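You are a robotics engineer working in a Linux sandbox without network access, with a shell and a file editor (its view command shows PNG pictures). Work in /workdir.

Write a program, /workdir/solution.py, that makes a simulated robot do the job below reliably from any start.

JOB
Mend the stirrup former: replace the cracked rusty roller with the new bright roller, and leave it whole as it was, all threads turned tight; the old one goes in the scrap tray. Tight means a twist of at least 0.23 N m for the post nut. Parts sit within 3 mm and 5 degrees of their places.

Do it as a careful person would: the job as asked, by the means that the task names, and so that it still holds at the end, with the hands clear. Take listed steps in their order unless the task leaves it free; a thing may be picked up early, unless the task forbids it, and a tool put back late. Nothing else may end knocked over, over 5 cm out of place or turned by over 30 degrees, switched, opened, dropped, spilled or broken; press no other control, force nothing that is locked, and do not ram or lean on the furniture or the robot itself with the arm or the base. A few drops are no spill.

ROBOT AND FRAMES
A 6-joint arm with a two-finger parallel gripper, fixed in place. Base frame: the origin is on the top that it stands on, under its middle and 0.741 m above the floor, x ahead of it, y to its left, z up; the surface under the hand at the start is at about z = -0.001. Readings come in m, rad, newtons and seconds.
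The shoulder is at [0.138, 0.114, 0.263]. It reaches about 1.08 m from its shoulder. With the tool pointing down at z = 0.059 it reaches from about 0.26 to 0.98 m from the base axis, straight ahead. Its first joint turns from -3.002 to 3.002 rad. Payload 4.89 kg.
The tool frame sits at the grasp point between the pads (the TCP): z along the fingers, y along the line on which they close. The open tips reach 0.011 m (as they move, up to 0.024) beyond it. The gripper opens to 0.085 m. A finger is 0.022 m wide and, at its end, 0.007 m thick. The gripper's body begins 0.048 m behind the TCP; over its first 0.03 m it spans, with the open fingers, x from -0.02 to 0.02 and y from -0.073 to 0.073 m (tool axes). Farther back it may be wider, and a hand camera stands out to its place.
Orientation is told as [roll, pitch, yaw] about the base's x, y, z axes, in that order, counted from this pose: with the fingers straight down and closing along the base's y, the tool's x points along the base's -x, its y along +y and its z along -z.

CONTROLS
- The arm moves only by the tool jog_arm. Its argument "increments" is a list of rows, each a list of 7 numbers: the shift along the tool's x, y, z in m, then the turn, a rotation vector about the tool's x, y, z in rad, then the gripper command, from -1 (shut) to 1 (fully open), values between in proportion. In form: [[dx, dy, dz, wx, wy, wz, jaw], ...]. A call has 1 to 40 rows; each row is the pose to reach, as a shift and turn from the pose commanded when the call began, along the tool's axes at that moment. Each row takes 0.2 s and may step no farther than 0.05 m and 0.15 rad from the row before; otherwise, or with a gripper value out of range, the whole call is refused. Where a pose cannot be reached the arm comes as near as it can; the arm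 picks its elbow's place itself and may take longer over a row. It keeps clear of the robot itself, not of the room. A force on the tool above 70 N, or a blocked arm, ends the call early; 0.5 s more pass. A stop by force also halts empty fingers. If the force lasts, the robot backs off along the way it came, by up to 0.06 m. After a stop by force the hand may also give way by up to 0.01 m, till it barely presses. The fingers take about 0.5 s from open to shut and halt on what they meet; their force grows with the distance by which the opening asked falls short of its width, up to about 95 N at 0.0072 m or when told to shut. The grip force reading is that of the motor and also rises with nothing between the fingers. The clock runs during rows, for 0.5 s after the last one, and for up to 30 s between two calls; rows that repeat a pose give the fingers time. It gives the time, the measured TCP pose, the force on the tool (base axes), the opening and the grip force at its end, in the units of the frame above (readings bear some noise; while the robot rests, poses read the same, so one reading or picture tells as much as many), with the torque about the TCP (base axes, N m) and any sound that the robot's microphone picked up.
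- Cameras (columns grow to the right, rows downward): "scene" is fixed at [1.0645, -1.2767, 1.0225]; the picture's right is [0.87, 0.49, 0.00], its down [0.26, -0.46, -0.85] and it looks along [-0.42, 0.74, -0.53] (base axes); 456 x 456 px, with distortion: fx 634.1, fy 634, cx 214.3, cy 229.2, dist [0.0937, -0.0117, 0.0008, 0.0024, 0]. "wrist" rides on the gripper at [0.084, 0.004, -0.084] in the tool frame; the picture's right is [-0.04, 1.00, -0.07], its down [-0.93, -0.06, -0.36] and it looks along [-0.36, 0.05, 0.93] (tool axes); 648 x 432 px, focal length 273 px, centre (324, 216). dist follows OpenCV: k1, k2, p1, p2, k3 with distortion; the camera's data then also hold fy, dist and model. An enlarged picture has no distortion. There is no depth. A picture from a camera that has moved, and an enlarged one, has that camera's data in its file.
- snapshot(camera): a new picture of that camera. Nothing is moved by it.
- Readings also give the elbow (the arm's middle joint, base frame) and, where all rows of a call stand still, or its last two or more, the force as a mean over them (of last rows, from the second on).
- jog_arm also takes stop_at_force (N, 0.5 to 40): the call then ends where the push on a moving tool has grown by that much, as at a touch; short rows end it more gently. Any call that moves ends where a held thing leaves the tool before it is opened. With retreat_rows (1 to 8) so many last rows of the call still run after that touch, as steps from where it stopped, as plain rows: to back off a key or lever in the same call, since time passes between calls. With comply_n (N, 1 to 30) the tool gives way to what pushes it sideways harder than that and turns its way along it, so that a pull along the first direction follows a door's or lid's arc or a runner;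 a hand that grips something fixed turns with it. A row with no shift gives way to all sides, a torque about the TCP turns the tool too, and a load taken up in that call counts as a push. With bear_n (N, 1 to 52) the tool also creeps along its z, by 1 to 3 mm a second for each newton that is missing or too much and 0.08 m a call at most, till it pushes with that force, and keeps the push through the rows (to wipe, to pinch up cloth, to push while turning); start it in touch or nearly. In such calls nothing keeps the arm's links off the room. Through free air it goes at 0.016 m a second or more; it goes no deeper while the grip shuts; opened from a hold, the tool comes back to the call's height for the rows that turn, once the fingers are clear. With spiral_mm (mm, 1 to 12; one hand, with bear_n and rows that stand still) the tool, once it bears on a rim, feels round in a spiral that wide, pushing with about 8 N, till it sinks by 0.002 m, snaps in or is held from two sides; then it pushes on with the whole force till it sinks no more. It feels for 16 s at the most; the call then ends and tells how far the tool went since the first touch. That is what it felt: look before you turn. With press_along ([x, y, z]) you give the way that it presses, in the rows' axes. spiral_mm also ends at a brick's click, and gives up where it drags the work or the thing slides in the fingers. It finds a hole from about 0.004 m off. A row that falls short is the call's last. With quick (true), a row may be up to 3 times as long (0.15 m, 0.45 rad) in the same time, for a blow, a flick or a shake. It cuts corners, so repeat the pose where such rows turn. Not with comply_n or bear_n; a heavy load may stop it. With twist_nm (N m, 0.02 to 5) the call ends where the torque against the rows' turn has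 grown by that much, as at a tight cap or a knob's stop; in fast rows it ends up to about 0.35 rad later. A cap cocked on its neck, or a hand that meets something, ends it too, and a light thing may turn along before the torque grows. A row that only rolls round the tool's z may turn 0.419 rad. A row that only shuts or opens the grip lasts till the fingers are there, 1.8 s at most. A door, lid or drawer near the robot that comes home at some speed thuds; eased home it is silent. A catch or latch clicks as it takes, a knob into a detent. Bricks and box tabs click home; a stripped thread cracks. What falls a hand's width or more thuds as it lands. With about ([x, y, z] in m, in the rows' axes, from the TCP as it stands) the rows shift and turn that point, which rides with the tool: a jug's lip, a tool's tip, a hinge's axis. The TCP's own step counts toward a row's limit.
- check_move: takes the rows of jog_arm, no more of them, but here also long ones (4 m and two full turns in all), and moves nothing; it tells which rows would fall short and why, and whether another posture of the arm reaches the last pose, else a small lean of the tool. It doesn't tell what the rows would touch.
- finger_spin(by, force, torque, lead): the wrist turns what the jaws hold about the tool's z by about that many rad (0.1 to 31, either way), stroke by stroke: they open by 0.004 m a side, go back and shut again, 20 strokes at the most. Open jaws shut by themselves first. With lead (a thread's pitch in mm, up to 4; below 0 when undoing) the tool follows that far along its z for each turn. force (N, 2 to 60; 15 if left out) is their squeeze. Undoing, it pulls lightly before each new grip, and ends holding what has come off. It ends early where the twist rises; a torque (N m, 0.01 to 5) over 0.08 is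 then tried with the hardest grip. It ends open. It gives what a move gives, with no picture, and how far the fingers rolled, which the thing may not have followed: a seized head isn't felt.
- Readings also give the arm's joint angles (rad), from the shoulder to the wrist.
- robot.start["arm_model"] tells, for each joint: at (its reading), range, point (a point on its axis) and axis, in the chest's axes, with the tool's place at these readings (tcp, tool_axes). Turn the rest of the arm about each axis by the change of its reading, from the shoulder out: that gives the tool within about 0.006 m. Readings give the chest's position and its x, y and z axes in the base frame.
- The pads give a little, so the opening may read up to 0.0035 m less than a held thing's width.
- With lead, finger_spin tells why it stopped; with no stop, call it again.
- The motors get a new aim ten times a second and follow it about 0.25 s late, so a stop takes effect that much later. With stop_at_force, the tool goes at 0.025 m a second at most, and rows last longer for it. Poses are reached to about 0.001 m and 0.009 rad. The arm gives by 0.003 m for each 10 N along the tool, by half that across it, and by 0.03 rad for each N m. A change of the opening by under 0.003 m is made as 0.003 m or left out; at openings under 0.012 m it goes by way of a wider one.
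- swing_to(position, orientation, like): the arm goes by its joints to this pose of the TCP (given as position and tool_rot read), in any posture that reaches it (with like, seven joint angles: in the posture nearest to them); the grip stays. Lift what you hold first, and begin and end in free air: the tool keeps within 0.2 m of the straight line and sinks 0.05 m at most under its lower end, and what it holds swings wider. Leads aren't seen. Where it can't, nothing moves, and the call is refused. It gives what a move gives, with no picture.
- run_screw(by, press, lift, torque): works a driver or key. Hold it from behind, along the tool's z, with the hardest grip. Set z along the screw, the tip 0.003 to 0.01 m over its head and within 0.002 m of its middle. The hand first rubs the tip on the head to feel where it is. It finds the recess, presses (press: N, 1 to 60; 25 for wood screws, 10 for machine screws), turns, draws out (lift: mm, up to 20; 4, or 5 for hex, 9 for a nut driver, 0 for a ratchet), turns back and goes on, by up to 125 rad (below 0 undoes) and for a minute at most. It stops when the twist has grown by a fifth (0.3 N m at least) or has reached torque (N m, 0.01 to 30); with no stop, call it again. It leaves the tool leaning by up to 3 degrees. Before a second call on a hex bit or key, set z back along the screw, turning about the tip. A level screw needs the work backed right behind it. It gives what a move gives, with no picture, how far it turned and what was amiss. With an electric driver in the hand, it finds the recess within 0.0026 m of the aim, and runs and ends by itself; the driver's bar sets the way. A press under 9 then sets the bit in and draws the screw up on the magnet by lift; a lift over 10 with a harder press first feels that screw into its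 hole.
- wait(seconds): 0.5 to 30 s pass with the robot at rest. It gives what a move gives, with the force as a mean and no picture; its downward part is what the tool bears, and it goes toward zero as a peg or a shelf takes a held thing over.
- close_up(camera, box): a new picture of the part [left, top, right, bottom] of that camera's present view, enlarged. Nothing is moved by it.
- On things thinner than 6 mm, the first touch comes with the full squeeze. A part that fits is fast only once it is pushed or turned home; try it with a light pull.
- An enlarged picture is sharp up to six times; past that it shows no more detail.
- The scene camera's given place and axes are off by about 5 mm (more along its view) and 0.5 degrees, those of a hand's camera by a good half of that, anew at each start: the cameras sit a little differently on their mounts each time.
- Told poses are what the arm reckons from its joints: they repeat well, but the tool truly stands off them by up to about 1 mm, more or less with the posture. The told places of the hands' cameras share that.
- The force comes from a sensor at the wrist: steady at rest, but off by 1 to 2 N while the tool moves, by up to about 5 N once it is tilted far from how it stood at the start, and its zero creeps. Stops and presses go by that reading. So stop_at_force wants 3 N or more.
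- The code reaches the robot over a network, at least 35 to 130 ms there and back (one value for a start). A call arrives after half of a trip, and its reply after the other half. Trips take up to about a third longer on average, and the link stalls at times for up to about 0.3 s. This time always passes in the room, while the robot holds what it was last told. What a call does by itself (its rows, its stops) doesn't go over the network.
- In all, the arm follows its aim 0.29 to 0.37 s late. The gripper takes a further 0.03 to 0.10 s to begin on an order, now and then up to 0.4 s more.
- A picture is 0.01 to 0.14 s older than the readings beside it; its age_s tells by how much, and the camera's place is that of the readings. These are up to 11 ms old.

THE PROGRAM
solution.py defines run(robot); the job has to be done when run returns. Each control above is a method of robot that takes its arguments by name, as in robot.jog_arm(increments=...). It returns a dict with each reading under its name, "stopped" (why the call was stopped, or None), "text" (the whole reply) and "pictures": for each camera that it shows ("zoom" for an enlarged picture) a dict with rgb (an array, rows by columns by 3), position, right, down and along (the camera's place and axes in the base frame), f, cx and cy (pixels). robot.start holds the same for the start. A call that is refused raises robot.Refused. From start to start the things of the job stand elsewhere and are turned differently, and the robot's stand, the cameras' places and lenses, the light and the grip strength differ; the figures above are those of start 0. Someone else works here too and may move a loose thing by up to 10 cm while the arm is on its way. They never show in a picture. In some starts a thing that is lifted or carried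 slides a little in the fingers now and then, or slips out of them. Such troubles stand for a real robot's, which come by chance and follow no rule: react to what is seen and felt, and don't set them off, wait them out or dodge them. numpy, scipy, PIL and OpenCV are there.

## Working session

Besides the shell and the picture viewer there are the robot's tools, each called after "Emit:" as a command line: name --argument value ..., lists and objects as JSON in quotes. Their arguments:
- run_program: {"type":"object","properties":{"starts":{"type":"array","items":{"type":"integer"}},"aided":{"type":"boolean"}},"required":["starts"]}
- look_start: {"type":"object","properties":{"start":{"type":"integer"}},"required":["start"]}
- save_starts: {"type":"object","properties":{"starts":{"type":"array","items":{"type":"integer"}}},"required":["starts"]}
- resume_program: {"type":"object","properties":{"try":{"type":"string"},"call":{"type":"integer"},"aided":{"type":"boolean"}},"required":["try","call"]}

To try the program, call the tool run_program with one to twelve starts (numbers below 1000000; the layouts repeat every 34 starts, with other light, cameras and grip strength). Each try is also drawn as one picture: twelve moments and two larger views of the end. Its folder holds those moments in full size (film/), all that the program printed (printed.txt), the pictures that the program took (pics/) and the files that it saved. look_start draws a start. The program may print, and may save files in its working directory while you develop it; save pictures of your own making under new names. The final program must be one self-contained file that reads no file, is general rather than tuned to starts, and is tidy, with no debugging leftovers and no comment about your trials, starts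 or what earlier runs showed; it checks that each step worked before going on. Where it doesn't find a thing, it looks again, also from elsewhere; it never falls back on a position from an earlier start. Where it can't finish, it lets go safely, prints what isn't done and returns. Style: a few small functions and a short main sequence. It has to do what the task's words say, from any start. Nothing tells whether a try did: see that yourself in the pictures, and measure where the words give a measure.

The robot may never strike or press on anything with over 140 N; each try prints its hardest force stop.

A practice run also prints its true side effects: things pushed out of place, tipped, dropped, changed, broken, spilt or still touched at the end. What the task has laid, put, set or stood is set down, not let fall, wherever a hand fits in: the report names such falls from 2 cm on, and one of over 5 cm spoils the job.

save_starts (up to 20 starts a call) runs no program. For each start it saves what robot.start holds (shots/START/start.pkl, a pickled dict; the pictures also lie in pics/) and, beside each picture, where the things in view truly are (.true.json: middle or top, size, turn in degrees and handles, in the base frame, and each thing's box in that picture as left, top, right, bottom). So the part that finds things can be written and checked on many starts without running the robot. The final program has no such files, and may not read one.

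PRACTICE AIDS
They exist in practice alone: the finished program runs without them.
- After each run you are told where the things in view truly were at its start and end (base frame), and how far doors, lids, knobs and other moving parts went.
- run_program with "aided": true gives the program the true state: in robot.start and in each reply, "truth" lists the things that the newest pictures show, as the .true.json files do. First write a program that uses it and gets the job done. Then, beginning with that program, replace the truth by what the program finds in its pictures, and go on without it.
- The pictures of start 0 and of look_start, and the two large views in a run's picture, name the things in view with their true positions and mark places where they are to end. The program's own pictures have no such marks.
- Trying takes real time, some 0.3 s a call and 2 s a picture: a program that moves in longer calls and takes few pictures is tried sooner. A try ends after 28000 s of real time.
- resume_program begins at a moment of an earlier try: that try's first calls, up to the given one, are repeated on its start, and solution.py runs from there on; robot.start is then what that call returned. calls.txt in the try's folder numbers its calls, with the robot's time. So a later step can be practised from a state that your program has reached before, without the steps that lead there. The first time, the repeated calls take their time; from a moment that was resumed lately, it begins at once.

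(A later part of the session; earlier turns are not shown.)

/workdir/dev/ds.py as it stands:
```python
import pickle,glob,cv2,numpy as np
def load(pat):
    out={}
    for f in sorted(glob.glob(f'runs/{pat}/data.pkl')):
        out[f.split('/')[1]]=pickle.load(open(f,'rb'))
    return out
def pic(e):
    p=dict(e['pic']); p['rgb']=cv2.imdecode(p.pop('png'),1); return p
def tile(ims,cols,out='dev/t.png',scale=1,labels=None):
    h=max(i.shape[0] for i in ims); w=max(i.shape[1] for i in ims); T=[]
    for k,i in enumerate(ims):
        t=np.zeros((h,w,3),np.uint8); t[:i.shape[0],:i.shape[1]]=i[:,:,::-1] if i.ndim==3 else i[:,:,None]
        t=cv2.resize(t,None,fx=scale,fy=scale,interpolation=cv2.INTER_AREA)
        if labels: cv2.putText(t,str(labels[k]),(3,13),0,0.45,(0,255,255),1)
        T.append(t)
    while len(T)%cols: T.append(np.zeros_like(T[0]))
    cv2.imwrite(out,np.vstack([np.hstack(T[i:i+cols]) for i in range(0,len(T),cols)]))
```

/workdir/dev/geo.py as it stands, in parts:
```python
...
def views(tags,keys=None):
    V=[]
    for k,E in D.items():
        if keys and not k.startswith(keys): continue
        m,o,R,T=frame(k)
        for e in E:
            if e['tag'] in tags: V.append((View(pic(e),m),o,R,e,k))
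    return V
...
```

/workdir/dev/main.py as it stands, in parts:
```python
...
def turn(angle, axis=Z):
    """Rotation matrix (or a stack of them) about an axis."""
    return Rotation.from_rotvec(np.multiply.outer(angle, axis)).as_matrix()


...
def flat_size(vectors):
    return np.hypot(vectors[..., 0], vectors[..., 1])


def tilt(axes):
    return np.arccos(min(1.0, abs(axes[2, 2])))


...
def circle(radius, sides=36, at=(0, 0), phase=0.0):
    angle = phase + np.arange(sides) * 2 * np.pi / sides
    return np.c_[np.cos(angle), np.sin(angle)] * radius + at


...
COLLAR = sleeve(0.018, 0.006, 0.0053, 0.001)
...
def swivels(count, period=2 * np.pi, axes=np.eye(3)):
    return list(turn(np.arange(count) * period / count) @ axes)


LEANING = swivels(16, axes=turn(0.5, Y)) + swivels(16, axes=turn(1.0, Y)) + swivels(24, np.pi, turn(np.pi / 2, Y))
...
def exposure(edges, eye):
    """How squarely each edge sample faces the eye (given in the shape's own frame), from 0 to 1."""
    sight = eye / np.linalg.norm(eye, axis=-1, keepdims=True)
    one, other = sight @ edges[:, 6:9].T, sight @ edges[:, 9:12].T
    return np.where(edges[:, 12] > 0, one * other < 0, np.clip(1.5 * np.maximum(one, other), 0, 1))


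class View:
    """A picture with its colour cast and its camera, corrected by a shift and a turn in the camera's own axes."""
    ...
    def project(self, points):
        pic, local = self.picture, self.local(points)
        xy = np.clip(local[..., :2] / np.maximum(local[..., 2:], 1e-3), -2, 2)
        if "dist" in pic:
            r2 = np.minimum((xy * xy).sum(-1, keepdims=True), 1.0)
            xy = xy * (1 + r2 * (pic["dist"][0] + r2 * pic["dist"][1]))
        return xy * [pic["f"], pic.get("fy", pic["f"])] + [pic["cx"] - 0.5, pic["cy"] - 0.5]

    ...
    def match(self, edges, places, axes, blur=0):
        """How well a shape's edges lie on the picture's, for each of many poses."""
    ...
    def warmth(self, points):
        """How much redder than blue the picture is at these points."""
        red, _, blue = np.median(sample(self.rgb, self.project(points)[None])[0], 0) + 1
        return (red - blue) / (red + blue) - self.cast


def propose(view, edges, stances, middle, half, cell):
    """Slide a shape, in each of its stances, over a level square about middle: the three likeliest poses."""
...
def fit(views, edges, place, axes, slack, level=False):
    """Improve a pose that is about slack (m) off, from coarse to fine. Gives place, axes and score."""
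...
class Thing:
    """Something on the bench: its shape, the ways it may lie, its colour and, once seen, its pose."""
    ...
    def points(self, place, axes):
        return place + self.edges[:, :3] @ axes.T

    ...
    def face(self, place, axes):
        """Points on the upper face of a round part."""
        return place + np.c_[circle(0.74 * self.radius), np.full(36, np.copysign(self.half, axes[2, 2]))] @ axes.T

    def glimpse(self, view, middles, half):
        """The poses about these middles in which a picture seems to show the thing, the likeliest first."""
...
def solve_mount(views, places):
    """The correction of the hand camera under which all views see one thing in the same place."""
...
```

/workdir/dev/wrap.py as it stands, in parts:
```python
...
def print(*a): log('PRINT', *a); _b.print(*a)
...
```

Emit:
run_program --starts '[214,225,226,227,228,231,233,235,236,237,212,216]'

```text
start 214: the program ran to its end; ended at 742 s after 289 calls; force stops 0; side effects: none; picture: runs/062_start214/film.png
truly, at the start (base frame, m): bright roller middle [0.419, -0.27, 0.014], turned 35.0 degrees; brass collar middle [0.402, -0.078, 0.058], turned -40.0 degrees; post nut middle [0.402, -0.078, 0.068], turned -40.0 degrees; cracked rusty roller middle [0.402, -0.078, 0.035], turned -40.0 degrees; mend tray top [0.541, -0.354, 0.002], turned -73.0 degrees; scrap tray middle [0.541, -0.354, 0.015], turned -73.0 degrees; combination spanner middle [0.668, -0.195, 0.017], turned -39.0 degrees; leaflet middle [0.64, 0.039, 0.131], turned -39.0 degrees; stirrup former lever middle [0.346, -0.003, 0.017], turned to 0.0 degrees (shut 0.0, open 100.0)
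truly, at the end (base frame, m): bright roller middle [0.401, -0.078, 0.035], turned 35.0 degrees; brass collar middle [0.401, -0.079, 0.058], turned -40.0 degrees; post nut middle [0.402, -0.078, 0.068], turned -68.0 degrees; cracked rusty roller middle [0.542, -0.352, 0.018], turned -40.0 degrees; mend tray top [0.541, -0.354, 0.002], turned -73.0 degrees; scrap tray middle [0.541, -0.354, 0.015], turned -73.0 degrees; combination spanner middle [0.668, -0.195, 0.017], turned -39.0 degrees
truly, parts that move: stirrup former lever turns from 0 (shut) to 100 (open) degrees: 0 at the start, 0 to 0 on the way, 0 at the end
The former is mended.

start 225: the program ran to its end; ended at 1015 s after 532 calls; force stops 0; side effects: none; picture: runs/062_start225/film.png
truly, at the start (base frame, m): bright roller middle [0.363, -0.257, 0.007], turned 168.0 degrees; brass collar middle [0.401, -0.067, 0.051], turned -45.0 degrees; post nut middle [0.401, -0.067, 0.061], turned -45.0 degrees; cracked rusty roller middle [0.401, -0.067, 0.028], turned -45.0 degrees; mend tray top [0.58, -0.302, -0.005], turned -84.0 degrees; leaflet middle [0.615, 0.14, 0.123], turned -41.0 degrees; stirrup former lever middle [0.353, 0.014, 0.01], turned to 0.0 degrees (shut 0.0, open 100.0); combination spanner middle [0.654, -0.178, 0.009], turned -33.0 degrees
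truly, at the end (base frame, m): bright roller middle [0.363, -0.258, 0.007], turned 168.0 degrees; brass collar middle [0.446, -0.293, 0.009], turned 136.0 degrees; post nut middle [0.455, -0.28, -0.005], turned -58.0 degrees; cracked rusty roller middle [0.401, -0.067, 0.028], turned -45.0 degrees; mend tray top [0.58, -0.302, -0.005], turned -84.0 degrees; leaflet middle [0.615, 0.14, 0.123], turned -41.0 degrees; combination spanner middle [0.654, -0.178, 0.009], turned -33.0 degrees
truly, parts that move: stirrup former lever turns from 0 (shut) to 100 (open) degrees: 0 at the start, 0 to 0 on the way, 0 at the end
Setback: the collar slipped out of the fingers.
Setback: the collar was not found.
Setback: the collar was not found.
Setback: the collar was not found.
Setback: the collar was not found.
Setback: the collar was not found.
Gave up (the collar was not found). Not done: take off the collar; put the old roller in the tray; fit the new roller; fit the collar; screw the nut on tight; see that the old roller is still in the tray; see that the spanner is on its rest.

start 226: the program ran to its end; ended at 728 s after 273 calls; force stops 0; side effects: none; picture: runs/062_start226/film.png
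truly, at the start (base frame, m): bright roller middle [0.138, -0.56, 0.014], turned -80.0 degrees; brass collar middle [0.293, -0.37, 0.058], turned -89.0 degrees; post nut middle [0.293, -0.37, 0.068], turned -89.0 degrees; cracked rusty roller middle [0.293, -0.37, 0.036], turned -89.0 degrees; mend tray top [0.235, -0.691, 0.002], turned -133.0 degrees; stirrup former lever middle [0.313, -0.279, 0.017], turned to 0.0 degrees (shut 0.0, open 100.0)
truly, at the end (base frame, m): bright roller middle [0.292, -0.37, 0.036], turned -80.0 degrees; brass collar middle [0.292, -0.371, 0.058], turned -89.0 degrees; post nut middle [0.293, -0.37, 0.068], turned -129.0 degrees; cracked rusty roller middle [0.235, -0.689, 0.018], turned -89.0 degrees; mend tray top [0.235, -0.691, 0.002], turned -133.0 degrees; scrap tray middle [0.235, -0.691, 0.016], turned -133.0 degrees; combination spanner middle [0.379, -0.648, 0.017], turned -88.0 degrees
truly, parts that move: stirrup former lever turns from 0 (shut) to 100 (open) degrees: 0 at the start, 0 to 0 on the way, 0 at the end
The former is mended.

start 227: the program ran to its end; ended at 748 s after 290 calls; force stops 0; side effects: none; picture: runs/062_start227/film.png
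truly, at the start (base frame, m): bright roller middle [0.511, -0.461, 0.008], turned -39.0 degrees; brass collar middle [0.364, -0.566, 0.052], turned 95.0 degrees; post nut middle [0.364, -0.566, 0.062], turned 95.0 degrees; cracked rusty roller middle [0.364, -0.566, 0.029], turned 95.0 degrees; mend tray top [0.368, -0.354, -0.004], turned 82.0 degrees; combination spanner middle [0.268, -0.305, 0.011], turned 85.0 degrees; scrap tray middle [0.368, -0.354, 0.009], turned 82.0 degrees
truly, at the end (base frame, m): bright roller middle [0.364, -0.566, 0.029], turned -40.0 degrees; brass collar middle [0.364, -0.566, 0.052], turned 94.0 degrees; post nut middle [0.364, -0.566, 0.062], turned -67.0 degrees; cracked rusty roller middle [0.366, -0.351, 0.012], turned 94.0 degrees; mend tray top [0.368, -0.354, -0.004], turned 82.0 degrees; scrap tray middle [0.368, -0.354, 0.009], turned 82.0 degrees; combination spanner middle [0.268, -0.305, 0.011], turned 85.0 degrees; leaflet middle [0.123, -0.53, 0.124], turned 90.0 degrees; stirrup former lever middle [0.349, -0.659, 0.011], turned to 0.0 degrees (shut 0.0, open 100.0)
truly, parts that move: stirrup former lever turns from 0 (shut) to 100 (open) degrees: 0 at the start, 0 to 0 on the way, 0 at the end
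The former is mended.

start 228: the program ran to its end; ended at 747 s after 273 calls; force stops 0; side effects: none; picture: runs/062_start228/film.png
truly, at the start (base frame, m): bright roller middle [0.611, -0.181, 0.007], turned -152.0 degrees; brass collar middle [0.469, -0.027, 0.051], turned -42.0 degrees; post nut middle [0.469, -0.027, 0.061], turned -42.0 degrees; cracked rusty roller middle [0.469, -0.027, 0.028], turned -42.0 degrees; mend tray top [0.644, -0.329, -0.005], turned -58.0 degrees; scrap tray middle [0.644, -0.329, 0.008], turned -58.0 degrees; stirrup former lever middle [0.417, 0.051, 0.01], turned to 0.0 degrees (shut 0.0, open 100.0)
truly, at the end (base frame, m): bright roller middle [0.469, -0.027, 0.028], turned -152.0 degrees; brass collar middle [0.469, -0.027, 0.051], turned -43.0 degrees; post nut middle [0.469, -0.027, 0.061], turned -68.0 degrees; cracked rusty roller middle [0.645, -0.327, 0.011], turned -42.0 degrees; mend tray top [0.644, -0.329, -0.005], turned -58.0 degrees; scrap tray middle [0.644, -0.329, 0.008], turned -58.0 degrees; combination spanner middle [0.73, -0.156, 0.009], turned -42.0 degrees
truly, parts that move: stirrup former lever turns from 0 (shut) to 100 (open) degrees: 0 at the start, 0 to 0 on the way, 0 at the end
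The former is mended.

start 231: the program ran to its end; ended at 877 s after 339 calls; force stops 0; side effects: none; picture: runs/062_start231/film.png
truly, at the start (base frame, m): bright roller middle [0.511, -0.202, 0.015], turned 133.0 degrees; brass collar middle [0.41, -0.012, 0.059], turned -40.0 degrees; post nut middle [0.41, -0.012, 0.069], turned -40.0 degrees; cracked rusty roller middle [0.41, -0.012, 0.037], turned -40.0 degrees; mend tray top [0.619, -0.267, 0.003], turned -22.0 degrees; scrap tray middle [0.619, -0.267, 0.017], turned -22.0 degrees; combination spanner middle [0.678, -0.155, 0.018], turned -36.0 degrees
truly, at the end (base frame, m): bright roller middle [0.41, -0.012, 0.037], turned 133.0 degrees; brass collar middle [0.409, -0.012, 0.059], turned -40.0 degrees; post nut middle [0.41, -0.012, 0.069], turned -8.0 degrees; cracked rusty roller middle [0.618, -0.265, 0.019], turned -40.0 degrees; mend tray top [0.619, -0.267, 0.003], turned -22.0 degrees; combination spanner middle [0.677, -0.155, 0.018], turned -38.0 degrees; scrap tray middle [0.619, -0.267, 0.017], turned -22.0 degrees; leaflet middle [0.615, 0.119, 0.132], turned -41.0 degrees
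truly, parts that move: stirrup former lever turns from 0 (shut) to 100 (open) degrees: 0 at the start, 0 to 0 on the way, 0 at the end
The former is mended.

start 233: the program ran to its end; ended at 715 s after 273 calls; force stops 1, the hardest at 70 N; side effects: none; picture: runs/062_start233/film.png
truly, at the start (base frame, m): bright roller middle [0.381, -0.305, 0.016], turned 115.0 degrees; brass collar middle [0.37, -0.111, 0.06], turned -41.0 degrees; post nut middle [0.37, -0.111, 0.07], turned -41.0 degrees; cracked rusty roller middle [0.37, -0.111, 0.037], turned -41.0 degrees; mend tray top [0.498, -0.383, 0.004], turned -80.0 degrees; scrap tray middle [0.498, -0.383, 0.017], turned -80.0 degrees; combination spanner middle [0.633, -0.237, 0.019], turned -41.0 degrees
truly, at the end (base frame, m): bright roller middle [0.37, -0.111, 0.037], turned 115.0 degrees; brass collar middle [0.37, -0.111, 0.06], turned -41.0 degrees; post nut middle [0.37, -0.111, 0.07], turned -65.0 degrees; cracked rusty roller middle [0.499, -0.382, 0.02], turned -41.0 degrees; mend tray top [0.498, -0.383, 0.004], turned -80.0 degrees; scrap tray middle [0.498, -0.383, 0.017], turned -80.0 degrees; combination spanner middle [0.633, -0.237, 0.019], turned -41.0 degrees
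truly, parts that move: stirrup former lever turns from 0 (shut) to 100 (open) degrees: 0 at the start, 0 to 0 on the way, 0 at the end
The former is mended.

start 235: the program ran to its end; ended at 771 s after 295 calls; force stops 0; side effects: none; picture: runs/062_start235/film.png
truly, at the start (base frame, m): bright roller middle [0.46, -0.176, 0.009], turned 108.0 degrees; brass collar middle [0.466, -0.022, 0.053], turned -42.0 degrees; post nut middle [0.466, -0.022, 0.063], turned -42.0 degrees; cracked rusty roller middle [0.466, -0.022, 0.031], turned -42.0 degrees; mend tray top [0.62, -0.218, -0.003], turned -51.0 degrees; scrap tray middle [0.62, -0.218, 0.011], turned -51.0 degrees
truly, at the end (base frame, m): bright roller middle [0.466, -0.022, 0.031], turned 108.0 degrees; brass collar middle [0.466, -0.022, 0.053], turned -41.0 degrees; post nut middle [0.466, -0.022, 0.063], turned -69.0 degrees; cracked rusty roller middle [0.619, -0.215, 0.013], turned -42.0 degrees; mend tray top [0.62, -0.218, -0.003], turned -51.0 degrees; scrap tray middle [0.62, -0.218, 0.011], turned -51.0 degrees; combination spanner middle [0.729, -0.148, 0.012], turned -41.0 degrees; leaflet middle [0.836, 0.03, 0.126], turned -26.0 degrees
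truly, parts that move: stirrup former lever turns from 0 (shut) to 100 (open) degrees: 0 at the start, 0 to 0 on the way, 0 at the end
The former is mended.

start 236: the program ran to its end; ended at 723 s after 273 calls; force stops 0; side effects: none; picture: runs/062_start236/film.png
truly, at the start (base frame, m): bright roller middle [0.358, -0.398, 0.013], turned -77.0 degrees; brass collar middle [0.364, -0.58, 0.057], turned 94.0 degrees; post nut middle [0.364, -0.58, 0.067], turned 94.0 degrees; cracked rusty roller middle [0.364, -0.58, 0.034], turned 94.0 degrees; mend tray top [0.505, -0.358, 0.001], turned 94.0 degrees; leaflet middle [0.038, -0.458, 0.13], turned 98.0 degrees; combination spanner middle [0.265, -0.306, 0.016], turned 94.0 degrees; stirrup former lever middle [0.348, -0.672, 0.016], turned to 0.0 degrees (shut 0.0, open 100.0)
truly, at the end (base frame, m): bright roller middle [0.365, -0.58, 0.034], turned -77.0 degrees; brass collar middle [0.365, -0.58, 0.057], turned 94.0 degrees; post nut middle [0.364, -0.58, 0.067], turned -70.0 degrees; cracked rusty roller middle [0.504, -0.357, 0.017], turned 94.0 degrees; mend tray top [0.505, -0.358, 0.001], turned 94.0 degrees; scrap tray middle [0.505, -0.358, 0.014], turned 94.0 degrees; combination spanner middle [0.265, -0.306, 0.016], turned 94.0 degrees
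truly, parts that move: stirrup former lever turns from 0 (shut) to 100 (open) degrees: 0 at the start, 0 to 0 on the way, 0 at the end
The former is mended.

start 237: the program ran to its end; ended at 960 s after 410 calls; force stops 0; side effects: none; picture: runs/062_start237/film.png
truly, at the start (base frame, m): bright roller middle [0.282, -0.394, 0.009], turned 40.0 degrees; brass collar middle [0.292, -0.176, 0.053], turned -50.0 degrees; post nut middle [0.292, -0.176, 0.063], turned -50.0 degrees; cracked rusty roller middle [0.292, -0.176, 0.03], turned -50.0 degrees; mend tray top [0.385, -0.481, -0.003], turned 104.0 degrees; scrap tray middle [0.385, -0.481, 0.01], turned 104.0 degrees
truly, at the end (base frame, m): bright roller middle [0.292, -0.176, 0.03], turned 60.0 degrees; brass collar middle [0.292, -0.176, 0.053], turned -50.0 degrees; post nut middle [0.292, -0.176, 0.063], turned -4.0 degrees; cracked rusty roller middle [0.387, -0.479, 0.013], turned -50.0 degrees; mend tray top [0.385, -0.481, -0.003], turned 104.0 degrees; combination spanner middle [0.535, -0.34, 0.012], turned -61.0 degrees; scrap tray middle [0.385, -0.481, 0.01], turned 104.0 degrees; leaflet middle [0.578, -0.001, 0.125], turned -47.0 degrees
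truly, parts that move: stirrup former lever turns from 0 (shut) to 100 (open) degrees: 0 at the start, 0 to 0 on the way, 0 at the end
Setback: the spanner slipped out of the fingers.
Setback: the spanner slipped out of the fingers.
The former is mended.

start 212: the program ran to its end; ended at 730 s after 273 calls; force stops 0; side effects: none; picture: runs/062_start212/film.png
truly, at the start (base frame, m): bright roller middle [0.403, -0.288, 0.013], turned 131.0 degrees; brass collar middle [0.343, -0.076, 0.057], turned -49.0 degrees; post nut middle [0.343, -0.076, 0.067], turned -49.0 degrees; cracked rusty roller middle [0.343, -0.076, 0.034], turned -49.0 degrees; mend tray top [0.528, -0.339, 0.001], turned -49.0 degrees; scrap tray middle [0.528, -0.339, 0.014], turned -49.0 degrees; combination spanner middle [0.587, -0.234, 0.016], turned -48.0 degrees
truly, at the end (base frame, m): bright roller middle [0.343, -0.076, 0.034], turned 122.0 degrees; brass collar middle [0.343, -0.076, 0.057], turned -49.0 degrees; post nut middle [0.343, -0.076, 0.067], turned -67.0 degrees; cracked rusty roller middle [0.528, -0.338, 0.017], turned -49.0 degrees; mend tray top [0.528, -0.339, 0.001], turned -49.0 degrees; scrap tray middle [0.528, -0.339, 0.014], turned -49.0 degrees; combination spanner middle [0.587, -0.234, 0.016], turned -48.0 degrees; leaflet middle [0.675, -0.014, 0.13], turned -37.0 degrees
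truly, parts that move: stirrup former lever turns from 0 (shut) to 100 (open) degrees: 0 at the start, 0 to 0 on the way, 0 at the end
The former is mended.

start 216: the program ran to its end; ended at 831 s after 338 calls; force stops 0; side effects: none; picture: runs/062_start216/film.png
truly, at the start (base frame, m): bright roller middle [0.586, -0.223, 0.013], turned -108.0 degrees; brass collar middle [0.43, -0.063, 0.057], turned -50.0 degrees; post nut middle [0.43, -0.063, 0.067], turned -50.0 degrees; cracked rusty roller middle [0.43, -0.063, 0.035], turned -50.0 degrees; mend tray top [0.486, -0.345, 0.001], turned -64.0 degrees; leaflet middle [0.725, 0.0, 0.13], turned -52.0 degrees; stirrup former lever middle [0.389, 0.021, 0.016], turned to 0.0 degrees (shut 0.0, open 100.0)
truly, at the end (base frame, m): bright roller middle [0.431, -0.062, 0.035], turned -108.0 degrees; brass collar middle [0.43, -0.063, 0.057], turned -50.0 degrees; post nut middle [0.43, -0.063, 0.067], turned -4.0 degrees; cracked rusty roller middle [0.486, -0.343, 0.017], turned -50.0 degrees; mend tray top [0.486, -0.345, 0.001], turned -64.0 degrees; combination spanner middle [0.674, -0.213, 0.016], turned -46.0 degrees; leaflet middle [0.725, 0.0, 0.13], turned -52.0 degrees; scrap tray middle [0.486, -0.345, 0.015], turned -64.0 degrees
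truly, parts that move: stirrup former lever turns from 0 (shut) to 100 (open) degrees: 0 at the start, 0 to 0 on the way, 0 at the end
The former is mended.
```

```bash
cd /workdir && ls runs/062_start225/pics | grep png | tr '\n' ' '; echo; cat dev/pics.py; cat dev/show.py | head -40; grep -n finger_spin runs/062_start225/calls.txt; grep -n -B1 finger_spin runs/062_start233/calls.txt | tr '\n' ';'
```

```text
000_scene.png 000_wrist.png 003_scene.png 005_zoom.png 009_zoom.png 013_zoom.png 015_zoom.png 018_zoom.png 025_zoom.png 028_zoom.png 030_zoom.png 034_zoom.png 037_zoom.png 041_zoom.png 043_zoom.png 046_zoom.png 049_zoom.png 052_zoom.png 056_zoom.png 058_zoom.png 061_zoom.png 064_zoom.png 068_zoom.png 071_zoom.png 075_zoom.png 078_zoom.png 082_zoom.png 094_zoom.png 098_zoom.png 123_zoom.png 126_zoom.png 129_zoom.png 132_zoom.png 144_zoom.png 147_zoom.png 149_zoom.png 153_zoom.png 156_zoom.png 159_zoom.png 162_zoom.png 165_zoom.png 167_zoom.png 170_zoom.png 172_zoom.png 174_zoom.png 176_zoom.png 178_zoom.png 181_zoom.png 184_zoom.png 187_zoom.png 190_zoom.png 193_zoom.png 196_zoom.png 199_zoom.png 201_zoom.png 204_zoom.png 207_zoom.png 210_zoom.png 212_zoom.png 214_zoom.png 218_zoom.png 220_zoom.png 222_zoom.png 225_zoom.png 228_zoom.png 231_zoom.png 234_zoom.png 236_zoom.png 238_zoom.png 241_zoom.png 244_zoom.png 246_zoom.png 250_zoom.png 253_zoom.png 256_zoom.png 259_zoom.png 261_zoom.png 263_zoom.png 266_zoom.png 269_zoom.png 271_zoom.png 274_zoom.png 276_zoom.png 279_zoom.png 282_zoom.png 284_zoom.png 287_zoom.png 290_zoom.png 293_zoom.png 296_zoom.png 299_zoom.png 301_zoom.png 304_zoom.png 307_zoom.png 309_zoom.png 311_zoom.png 314_zoom.png 316_zoom.png 319_zoom.png 322_zoom.png 325_zoom.png 328_zoom.png 330_zoom.png 332_zoom.png 334_zoom.png 338_zoom.png 341_zoom.png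 343_zoom.png 345_zoom.png 348_zoom.png 351_zoom.png 353_zoom.png 355_zoom.png 358_zoom.png 361_zoom.png 364_zoom.png 366_zoom.png 368_zoom.png 371_zoom.png 374_zoom.png 376_zoom.png 378_zoom.png 380_zoom.png 382_zoom.png 385_zoom.png 389_zoom.png 391_zoom.png 393_zoom.png 395_zoom.png 397_zoom.png 399_zoom.png 402_zoom.png 405_zoom.png 408_zoom.png 411_zoom.png 413_zoom.png 415_zoom.png 418_zoom.png 421_zoom.png 423_zoom.png 425_zoom.png 427_zoom.png 429_zoom.png 431_zoom.png 434_zoom.png 436_zoom.png 438_zoom.png 440_zoom.png 443_zoom.png 446_zoom.png 448_zoom.png 450_zoom.png 452_zoom.png 454_zoom.png 457_zoom.png 461_zoom.png 463_zoom.png 465_zoom.png 468_zoom.png 470_zoom.png 472_zoom.png 475_zoom.png 478_zoom.png 481_zoom.png 483_zoom.png 485_zoom.png 488_zoom.png 490_zoom.png 493_zoom.png 496_zoom.png 498_zoom.png 500_zoom.png 503_zoom.png 506_zoom.png 508_zoom.png 510_zoom.png 512_zoom.png 515_zoom.png 519_zoom.png 522_zoom.png 525_zoom.png 527_zoom.png 529_zoom.png 532_zoom.png 535_zoom.png 537_zoom.png 539_zoom.png 541_zoom.png 543_zoom.png 546_zoom.png 549_zoom.png 552_zoom.png 554_zoom.png 557_zoom.png 559_zoom.png 561_zoom.png 563_zoom.png 566_zoom.png 568_zoom.png 570_zoom.png 573_zoom.png 
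"""python3 dev/pics.py RUN n n n : tile the saved zoom pictures of a plain run"""
import sys; sys.path.insert(0,'dev')
from ds import *
tags=sys.argv[2:]
tile([cv2.imread(f'runs/{sys.argv[1]}/pics/{t}_zoom.png')[:,:,::-1] for t in tags],4 if len(tags)>6 else 3,labels=tags,scale=0.5 if len(tags)>6 else 0.65)
"""python3 dev/show.py RUN tag tag ... : tile logged pictures"""
import sys; sys.path.insert(0,'dev')
from ds import *
E=list(load(sys.argv[1]).values())[0]
tags=sys.argv[2:]
ims=[pic(e)['rgb'] for t in tags for e in E if e['tag']==t]
tile(ims,2 if len(ims)<=4 else 3,labels=tags,scale=1 if len(ims)<=4 else 0.7)
88:88 201.5 s finger_spin
89:89 264.1 s finger_spin
90:90 308.5 s finger_spin
73-73 101.3 s jog_arm;74:74 174.1 s finger_spin;75:75 248.7 s finger_spin;76:76 278.7 s finger_spin;--;213-213 490.1 s jog_arm;214:214 531.8 s finger_spin;--;229-229 557.4 s jog_arm;230:230 577.0 s finger_spin;--;232-232 578.7 s jog_arm;233:233 606.6 s finger_spin;--;235-235 608.4 s jog_arm;236:236 636.0 s finger_spin;--;238-238 637.7 s jog_arm;239:239 673.5 s finger_spin;
```

View /workdir/runs/062_start225/film.png

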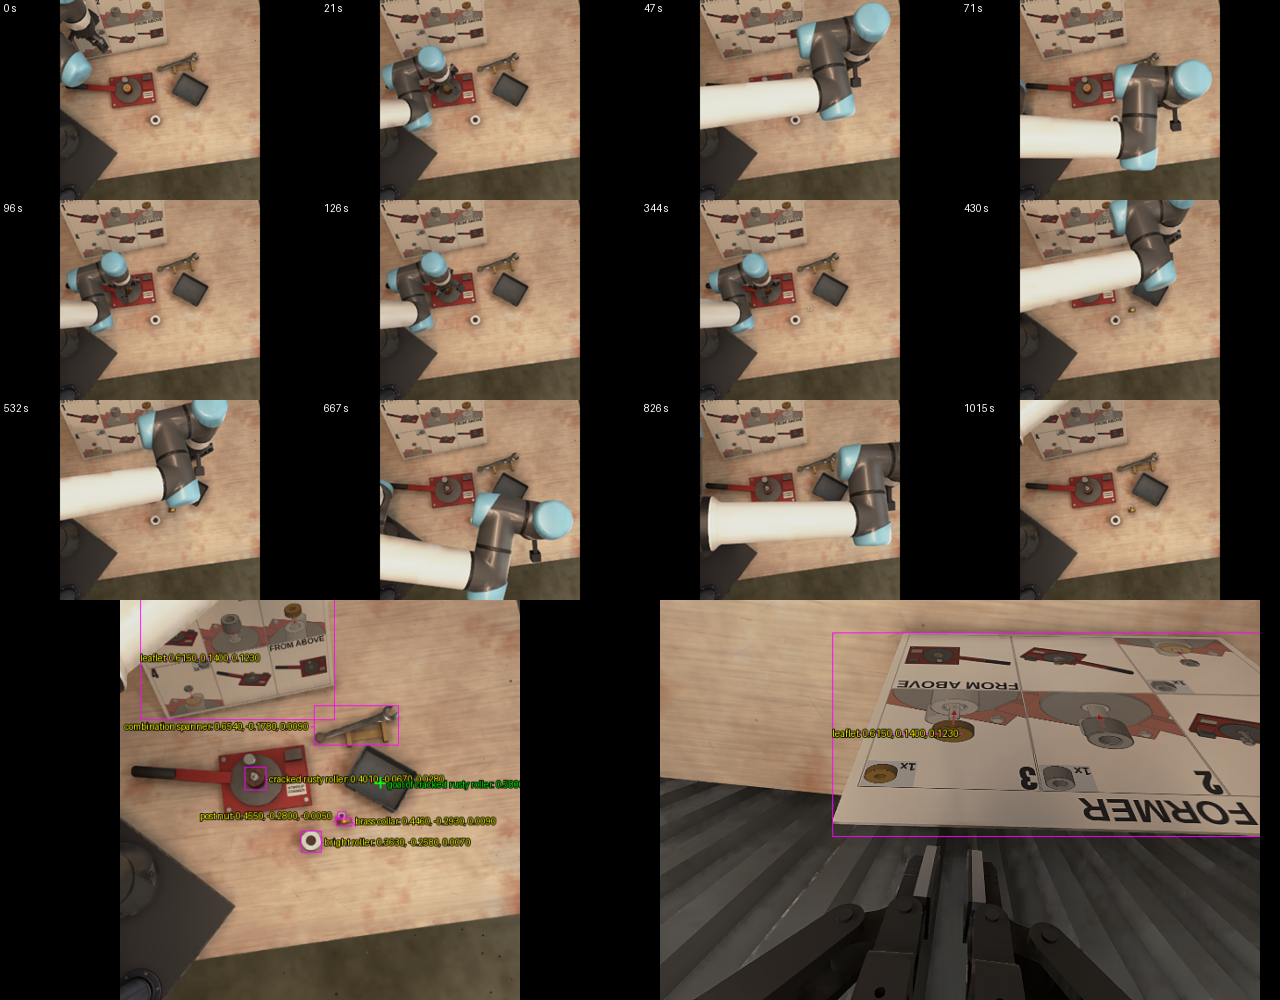

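```bash
cd /workdir && cat dev/ds.py; python3 dev/pics.py 062_start225 144 147 149 153 156 159 162 165 167 170 172 174 176 178 181 184; cat runs/062_start225/pics/147_zoom.json
```

```text
import pickle,glob,cv2,numpy as np
def load(pat):
    out={}
    for f in sorted(glob.glob(f'runs/{pat}/data.pkl')):
        out[f.split('/')[1]]=pickle.load(open(f,'rb'))
    return out
def pic(e):
    p=dict(e['pic']); p['rgb']=cv2.imdecode(p.pop('png'),1); return p
def tile(ims,cols,out='dev/t.png',scale=1,labels=None):
    h=max(i.shape[0] for i in ims); w=max(i.shape[1] for i in ims); T=[]
    for k,i in enumerate(ims):
        t=np.zeros((h,w,3),np.uint8); t[:i.shape[0],:i.shape[1]]=i[:,:,::-1] if i.ndim==3 else i[:,:,None]
        t=cv2.resize(t,None,fx=scale,fy=scale,interpolation=cv2.INTER_AREA)
        if labels: cv2.putText(t,str(labels[k]),(3,13),0,0.45,(0,255,255),1)
        T.append(t)
    while len(T)%cols: T.append(np.zeros_like(T[0]))
    cv2.imwrite(out,np.vstack([np.hstack(T[i:i+cols]) for i in range(0,len(T),cols)]))
{"position": [0.3501, -0.2993, 0.4068], "right": [-0.7719, 0.635, -0.0307], "down": [0.5774, 0.7204, 0.3844], "along": [0.2662, 0.279, -0.9227], "f": 807.1, "cx": 316.9, "cy": 386.8, "age_s": 0.079}
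```

View /workdir/dev/t.png

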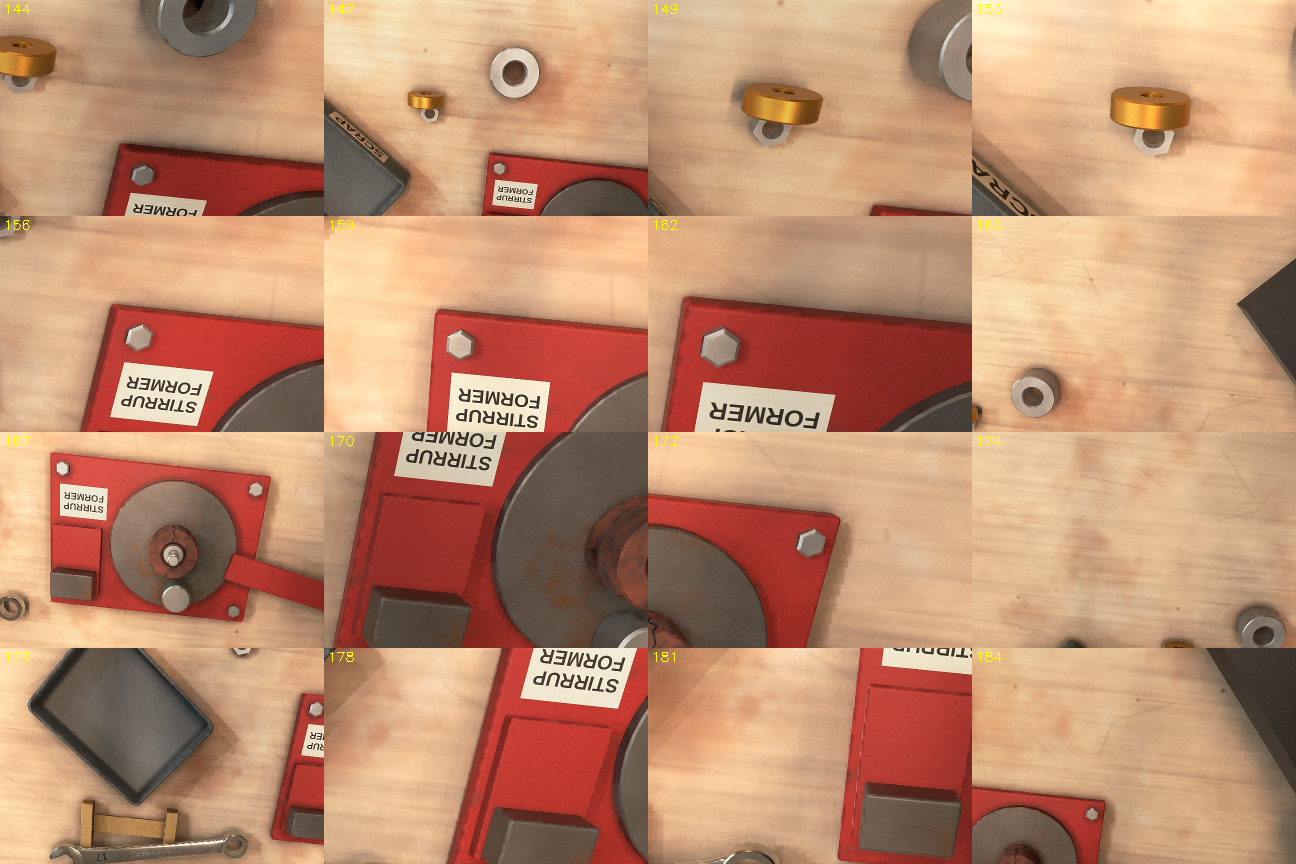

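```bash
cd /workdir && cat > dev/re225.py <<'EOF'
import sys,json; sys.path.insert(0,'dev')
from main import *
np.set_printoptions(precision=4,suppress=True)
R='runs/062_start225/pics/'
def P(n):
    p=json.load(open(R+f'{n:03d}_zoom.json')); p={k:np.array(v) for k,v in p.items()}; p['rgb']=cv2.imread(R+f'{n:03d}_zoom.png')[:,:,::-1].copy(); return p
outside=COLLAR[flat_size(COLLAR)>0.01]; place=np.array([0.401,-0.067,0.051]); views=[];places=[]
for n in 9,13,15,18:
    views.append(View(P(n))); g=propose(views[-1],outside,[np.eye(3)],place,0.02,0.001)[0]
    place,_,s=fit(views[-1:],outside,*g,0.0015,True); places.append(place)
mount,c=solve_mount(views,places)
mount[:3]+=(0.051-c[2])*(View(P(13),mount).axes@Z)
collar=Thing("collar", COLLAR, [([np.eye(3)], True), (LEANING, False)], (0.25, 1), 0.036)
true=np.array([0.446,-0.293,0.009])
if __name__=='__main__':
  print(mount,c)
  V=[View(P(n),mount,0.08) for n in (149,153)]
  for seen,axes in collar.glimpse(V[0],[true],0.025):
    print('seen',seen,np.degrees(tilt(axes)),axes[:,2])
    sight=seen-V[0].eye; e=seen+sight*(true[2]-seen[2])/sight[2]
    for f in fit(V,COLLAR,seen,axes,0.0015,True),fit(V,COLLAR,seen,axes,0.0015),fit(V,COLLAR,e,axes,0.018/25):
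        print(f[0],np.degrees(tilt(f[1])),f[1][:,2],f[2],[v.match(COLLAR,f[0][None],f[1][None]) for v in V])
  ax=turn(np.radians(46))@turn(np.pi/2,Y)
  for vs in V,V[:1],V[1:]:
    f=fit(vs,COLLAR,true,ax,0.0015); print('from truth',f[0],np.degrees(tilt(f[1])),f[1][:,2],f[2])
  ims=[]
  f=fit(V,COLLAR,true,ax,0.0015)
  for v in V:
    im=v.rgb.copy(); w=exposure(COLLAR,(v.eye-f[0])@f[1])
    for (u,vv),k in zip(v.project(collar.points(*f[:2])),w):
        if k>0: cv2.circle(im,(int(u+.5),int(vv+.5)),1,(0,int(255*k),255),-1)
    ims+= [v.rgb[100:330,150:500],im[100:330,150:500]]
  from ds import tile; tile(ims,2,scale=1.8)
EOF
python3 dev/re225.py
```

```text
[-0.0025 -0.0024 -0.0033  0.0048 -0.0036 -0.0024] [ 0.4008 -0.0665  0.0491]
seen [ 0.4493 -0.2948  0.0167] 0.0 [0. 0. 1.]
[ 0.4482 -0.289   0.0041] 0.0 [0. 0. 1.] 0.24381356814668922 [array([0.2437]), array([0.2623])]
[ 0.4482 -0.2891  0.0046] 1.9229071816352936 [ 0.0224 -0.0249  0.9994] 0.25637349538036097 [array([0.249]), array([0.2597])]
[ 0.4483 -0.2888  0.0039] 1.9246571355607873 [-0.0055 -0.0331  0.9994] 0.25578617687585753 [array([0.2558]), array([0.2617])]
from truth [ 0.4454 -0.2919  0.008 ] 88.73477462075114 [ 0.6928  0.7208 -0.0221] 0.48613388658042544
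from truth [ 0.4452 -0.292   0.0076] 89.63034556286031 [ 0.6902  0.7236 -0.0065] 0.5191268504678308
from truth [ 0.4457 -0.2916  0.0074] 89.65433453880185 [ 0.6929  0.721  -0.006 ] 0.5734860432840295
```

View /workdir/dev/t.png

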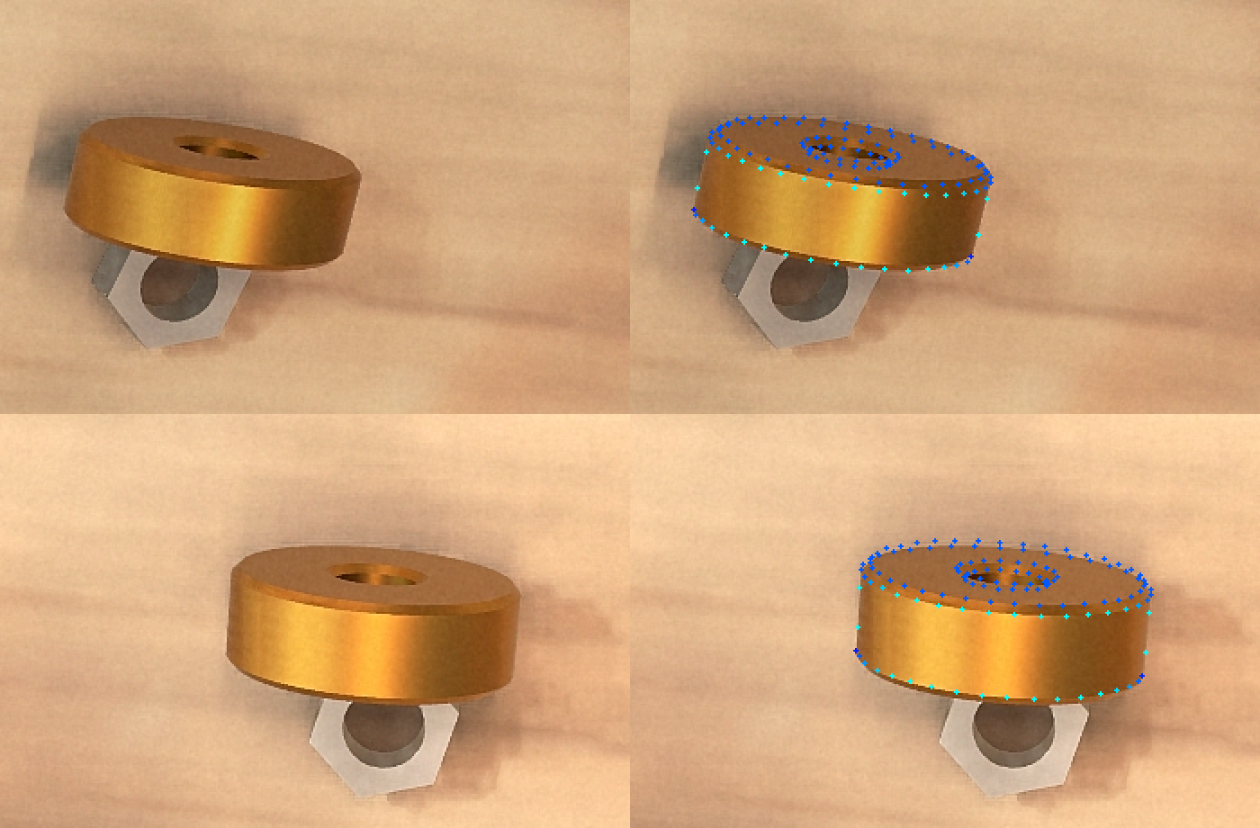

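```bash
cd /workdir && cat > /tmp/a.py <<'EOF'
import sys; sys.path.insert(0,'dev')
from re225 import *
import glob,time
G=[swivels(16, axes=turn(0.5, Y)),swivels(16, axes=turn(1.0, Y)),swivels(24, np.pi, turn(np.pi / 2, Y))]
for f in sorted(glob.glob(R+'*_zoom.png')):
    n=int(f.split('/')[-1][:3])
    if n<144 or n>420: continue
    v=View(P(n),mount,0.08); uv=v.project(true)
    if not (40<uv[0]<608 and 40<uv[1]<392): continue
    half=0.1 if v.picture['f']<1000 else 0.025
    s=f'{n} f{v.picture["f"]:.0f} '
    for name,st in ('all',LEANING),('lean',G[0]+G[1]),('rim',G[2]):
        s+=' | '+name
        for g in propose(v,COLLAR,st,true,half,0.0015):
            p,a,sc=fit([v],COLLAR,*g,0.0015)
            s+=f' [{flat_size(g[0]-true)*1000:.0f}mm {np.degrees(tilt(g[1])):.0f}>{np.degrees(tilt(a)):.0f} s{sc:.2f} w{v.warmth(collar.face(p,a)):.2f}]'
    print(s)
EOF
python3 /tmp/a.py
```

```text
147 f807  | all [113mm 90>84 s0.56 w0.21] [91mm 29>41 s0.30 w-0.02] [5mm 29>23 s0.37 w0.38] | lean [91mm 29>41 s0.30 w-0.02] [5mm 29>23 s0.37 w0.38] [91mm 29>41 s0.26 w0.05] | rim [113mm 90>84 s0.56 w0.21] [105mm 90>84 s0.56 w0.21] [2mm 90>89 s0.47 w0.33]
149 f1669  | all [7mm 57>34 s0.28 w0.36] [6mm 29>27 s0.24 w0.30] [5mm 57>52 s0.26 w0.48] | lean [7mm 57>34 s0.28 w0.36] [6mm 29>27 s0.24 w0.30] [5mm 57>52 s0.26 w0.48] | rim [0mm 90>90 s0.53 w0.36] [13mm 90>78 s0.30 w0.12] [10mm 90>80 s0.41 w0.21]
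153 f1715  | all [2mm 29>3 s0.26 w0.34] [11mm 57>60 s0.19 w0.38] [8mm 57>67 s0.31 w0.39] | lean [2mm 29>3 s0.26 w0.34] [11mm 57>60 s0.19 w0.38] [8mm 57>67 s0.31 w0.39] | rim [0mm 90>90 s0.56 w0.35] [21mm 90>77 s0.25 w0.35] [11mm 90>80 s0.37 w0.41]
241 f1035  | all [0mm 90>89 s0.47 w0.40] [11mm 57>59 s0.29 w0.42] [9mm 57>35 s0.25 w0.38] | lean [5mm 29>23 s0.24 w0.41] [11mm 57>59 s0.29 w0.42] [19mm 57>78 s0.23 w0.24] | rim [0mm 90>89 s0.47 w0.40] [10mm 90>76 s0.27 w0.54] [11mm 90>73 s0.39 w0.12]
244 f812  | all [113mm 90>84 s0.56 w0.22] [105mm 90>84 s0.56 w0.23] [97mm 29>36 s0.30 w0.04] | lean [97mm 29>36 s0.30 w0.04] [5mm 29>19 s0.35 w0.31] [89mm 29>36 s0.28 w0.13] | rim [113mm 90>84 s0.56 w0.22] [105mm 90>84 s0.56 w0.23] [2mm 90>89 s0.44 w0.32]
246 f1669  | all [7mm 57>30 s0.28 w0.34] [4mm 29>33 s0.25 w0.29] [13mm 90>78 s0.27 w0.14] | lean [7mm 57>30 s0.28 w0.34] [4mm 29>33 s0.25 w0.29] [11mm 57>79 s0.27 w0.35] | rim [0mm 90>90 s0.55 w0.36] [13mm 90>78 s0.27 w0.14] [10mm 90>80 s0.38 w0.32]
250 f1715  | all [2mm 29>3 s0.28 w0.36] [11mm 57>59 s0.22 w0.41] [10mm 57>25 s0.27 w0.36] | lean [2mm 29>3 s0.28 w0.36] [11mm 57>59 s0.22 w0.41] [10mm 57>25 s0.27 w0.36] | rim [0mm 90>90 s0.56 w0.37] [11mm 90>80 s0.34 w0.28] [21mm 90>79 s0.23 w0.19]
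338 f1035  | all [0mm 90>89 s0.45 w0.41] [11mm 57>56 s0.24 w0.41] [9mm 57>20 s0.23 w0.40] | lean [5mm 29>6 s0.19 w0.43] [11mm 57>56 s0.24 w0.41] [18mm 57>73 s0.22 w0.15] | rim [0mm 90>89 s0.45 w0.41] [11mm 90>73 s0.37 w0.15] [20mm 90>72 s0.23 w0.15]
341 f807  | all [113mm 90>84 s0.54 w0.23] [105mm 90>84 s0.54 w0.23] [91mm 29>46 s0.30 w-0.01] | lean [91mm 29>46 s0.30 w-0.01] [5mm 29>21 s0.36 w0.32] [89mm 29>37 s0.28 w0.09] | rim [113mm 90>84 s0.54 w0.23] [105mm 90>84 s0.54 w0.23] [2mm 90>89 s0.46 w0.33]
343 f1669  | all [7mm 57>28 s0.27 w0.35] [4mm 29>30 s0.26 w0.16] [13mm 90>78 s0.29 w0.13] | lean [7mm 57>28 s0.27 w0.35] [4mm 29>30 s0.26 w0.16] [6mm 57>49 s0.26 w0.52] | rim [0mm 90>90 s0.54 w0.36] [13mm 90>78 s0.29 w0.13] [10mm 90>79 s0.37 w0.25]
418 f1041  | all [0mm 90>89 s0.45 w0.41] [11mm 57>57 s0.25 w0.41] [9mm 57>18 s0.21 w0.41] | lean [5mm 29>10 s0.23 w0.42] [11mm 57>57 s0.25 w0.41] [19mm 57>74 s0.23 w0.15] | rim [0mm 90>89 s0.45 w0.41] [11mm 90>74 s0.34 w0.23] [10mm 90>76 s0.29 w0.46]
```

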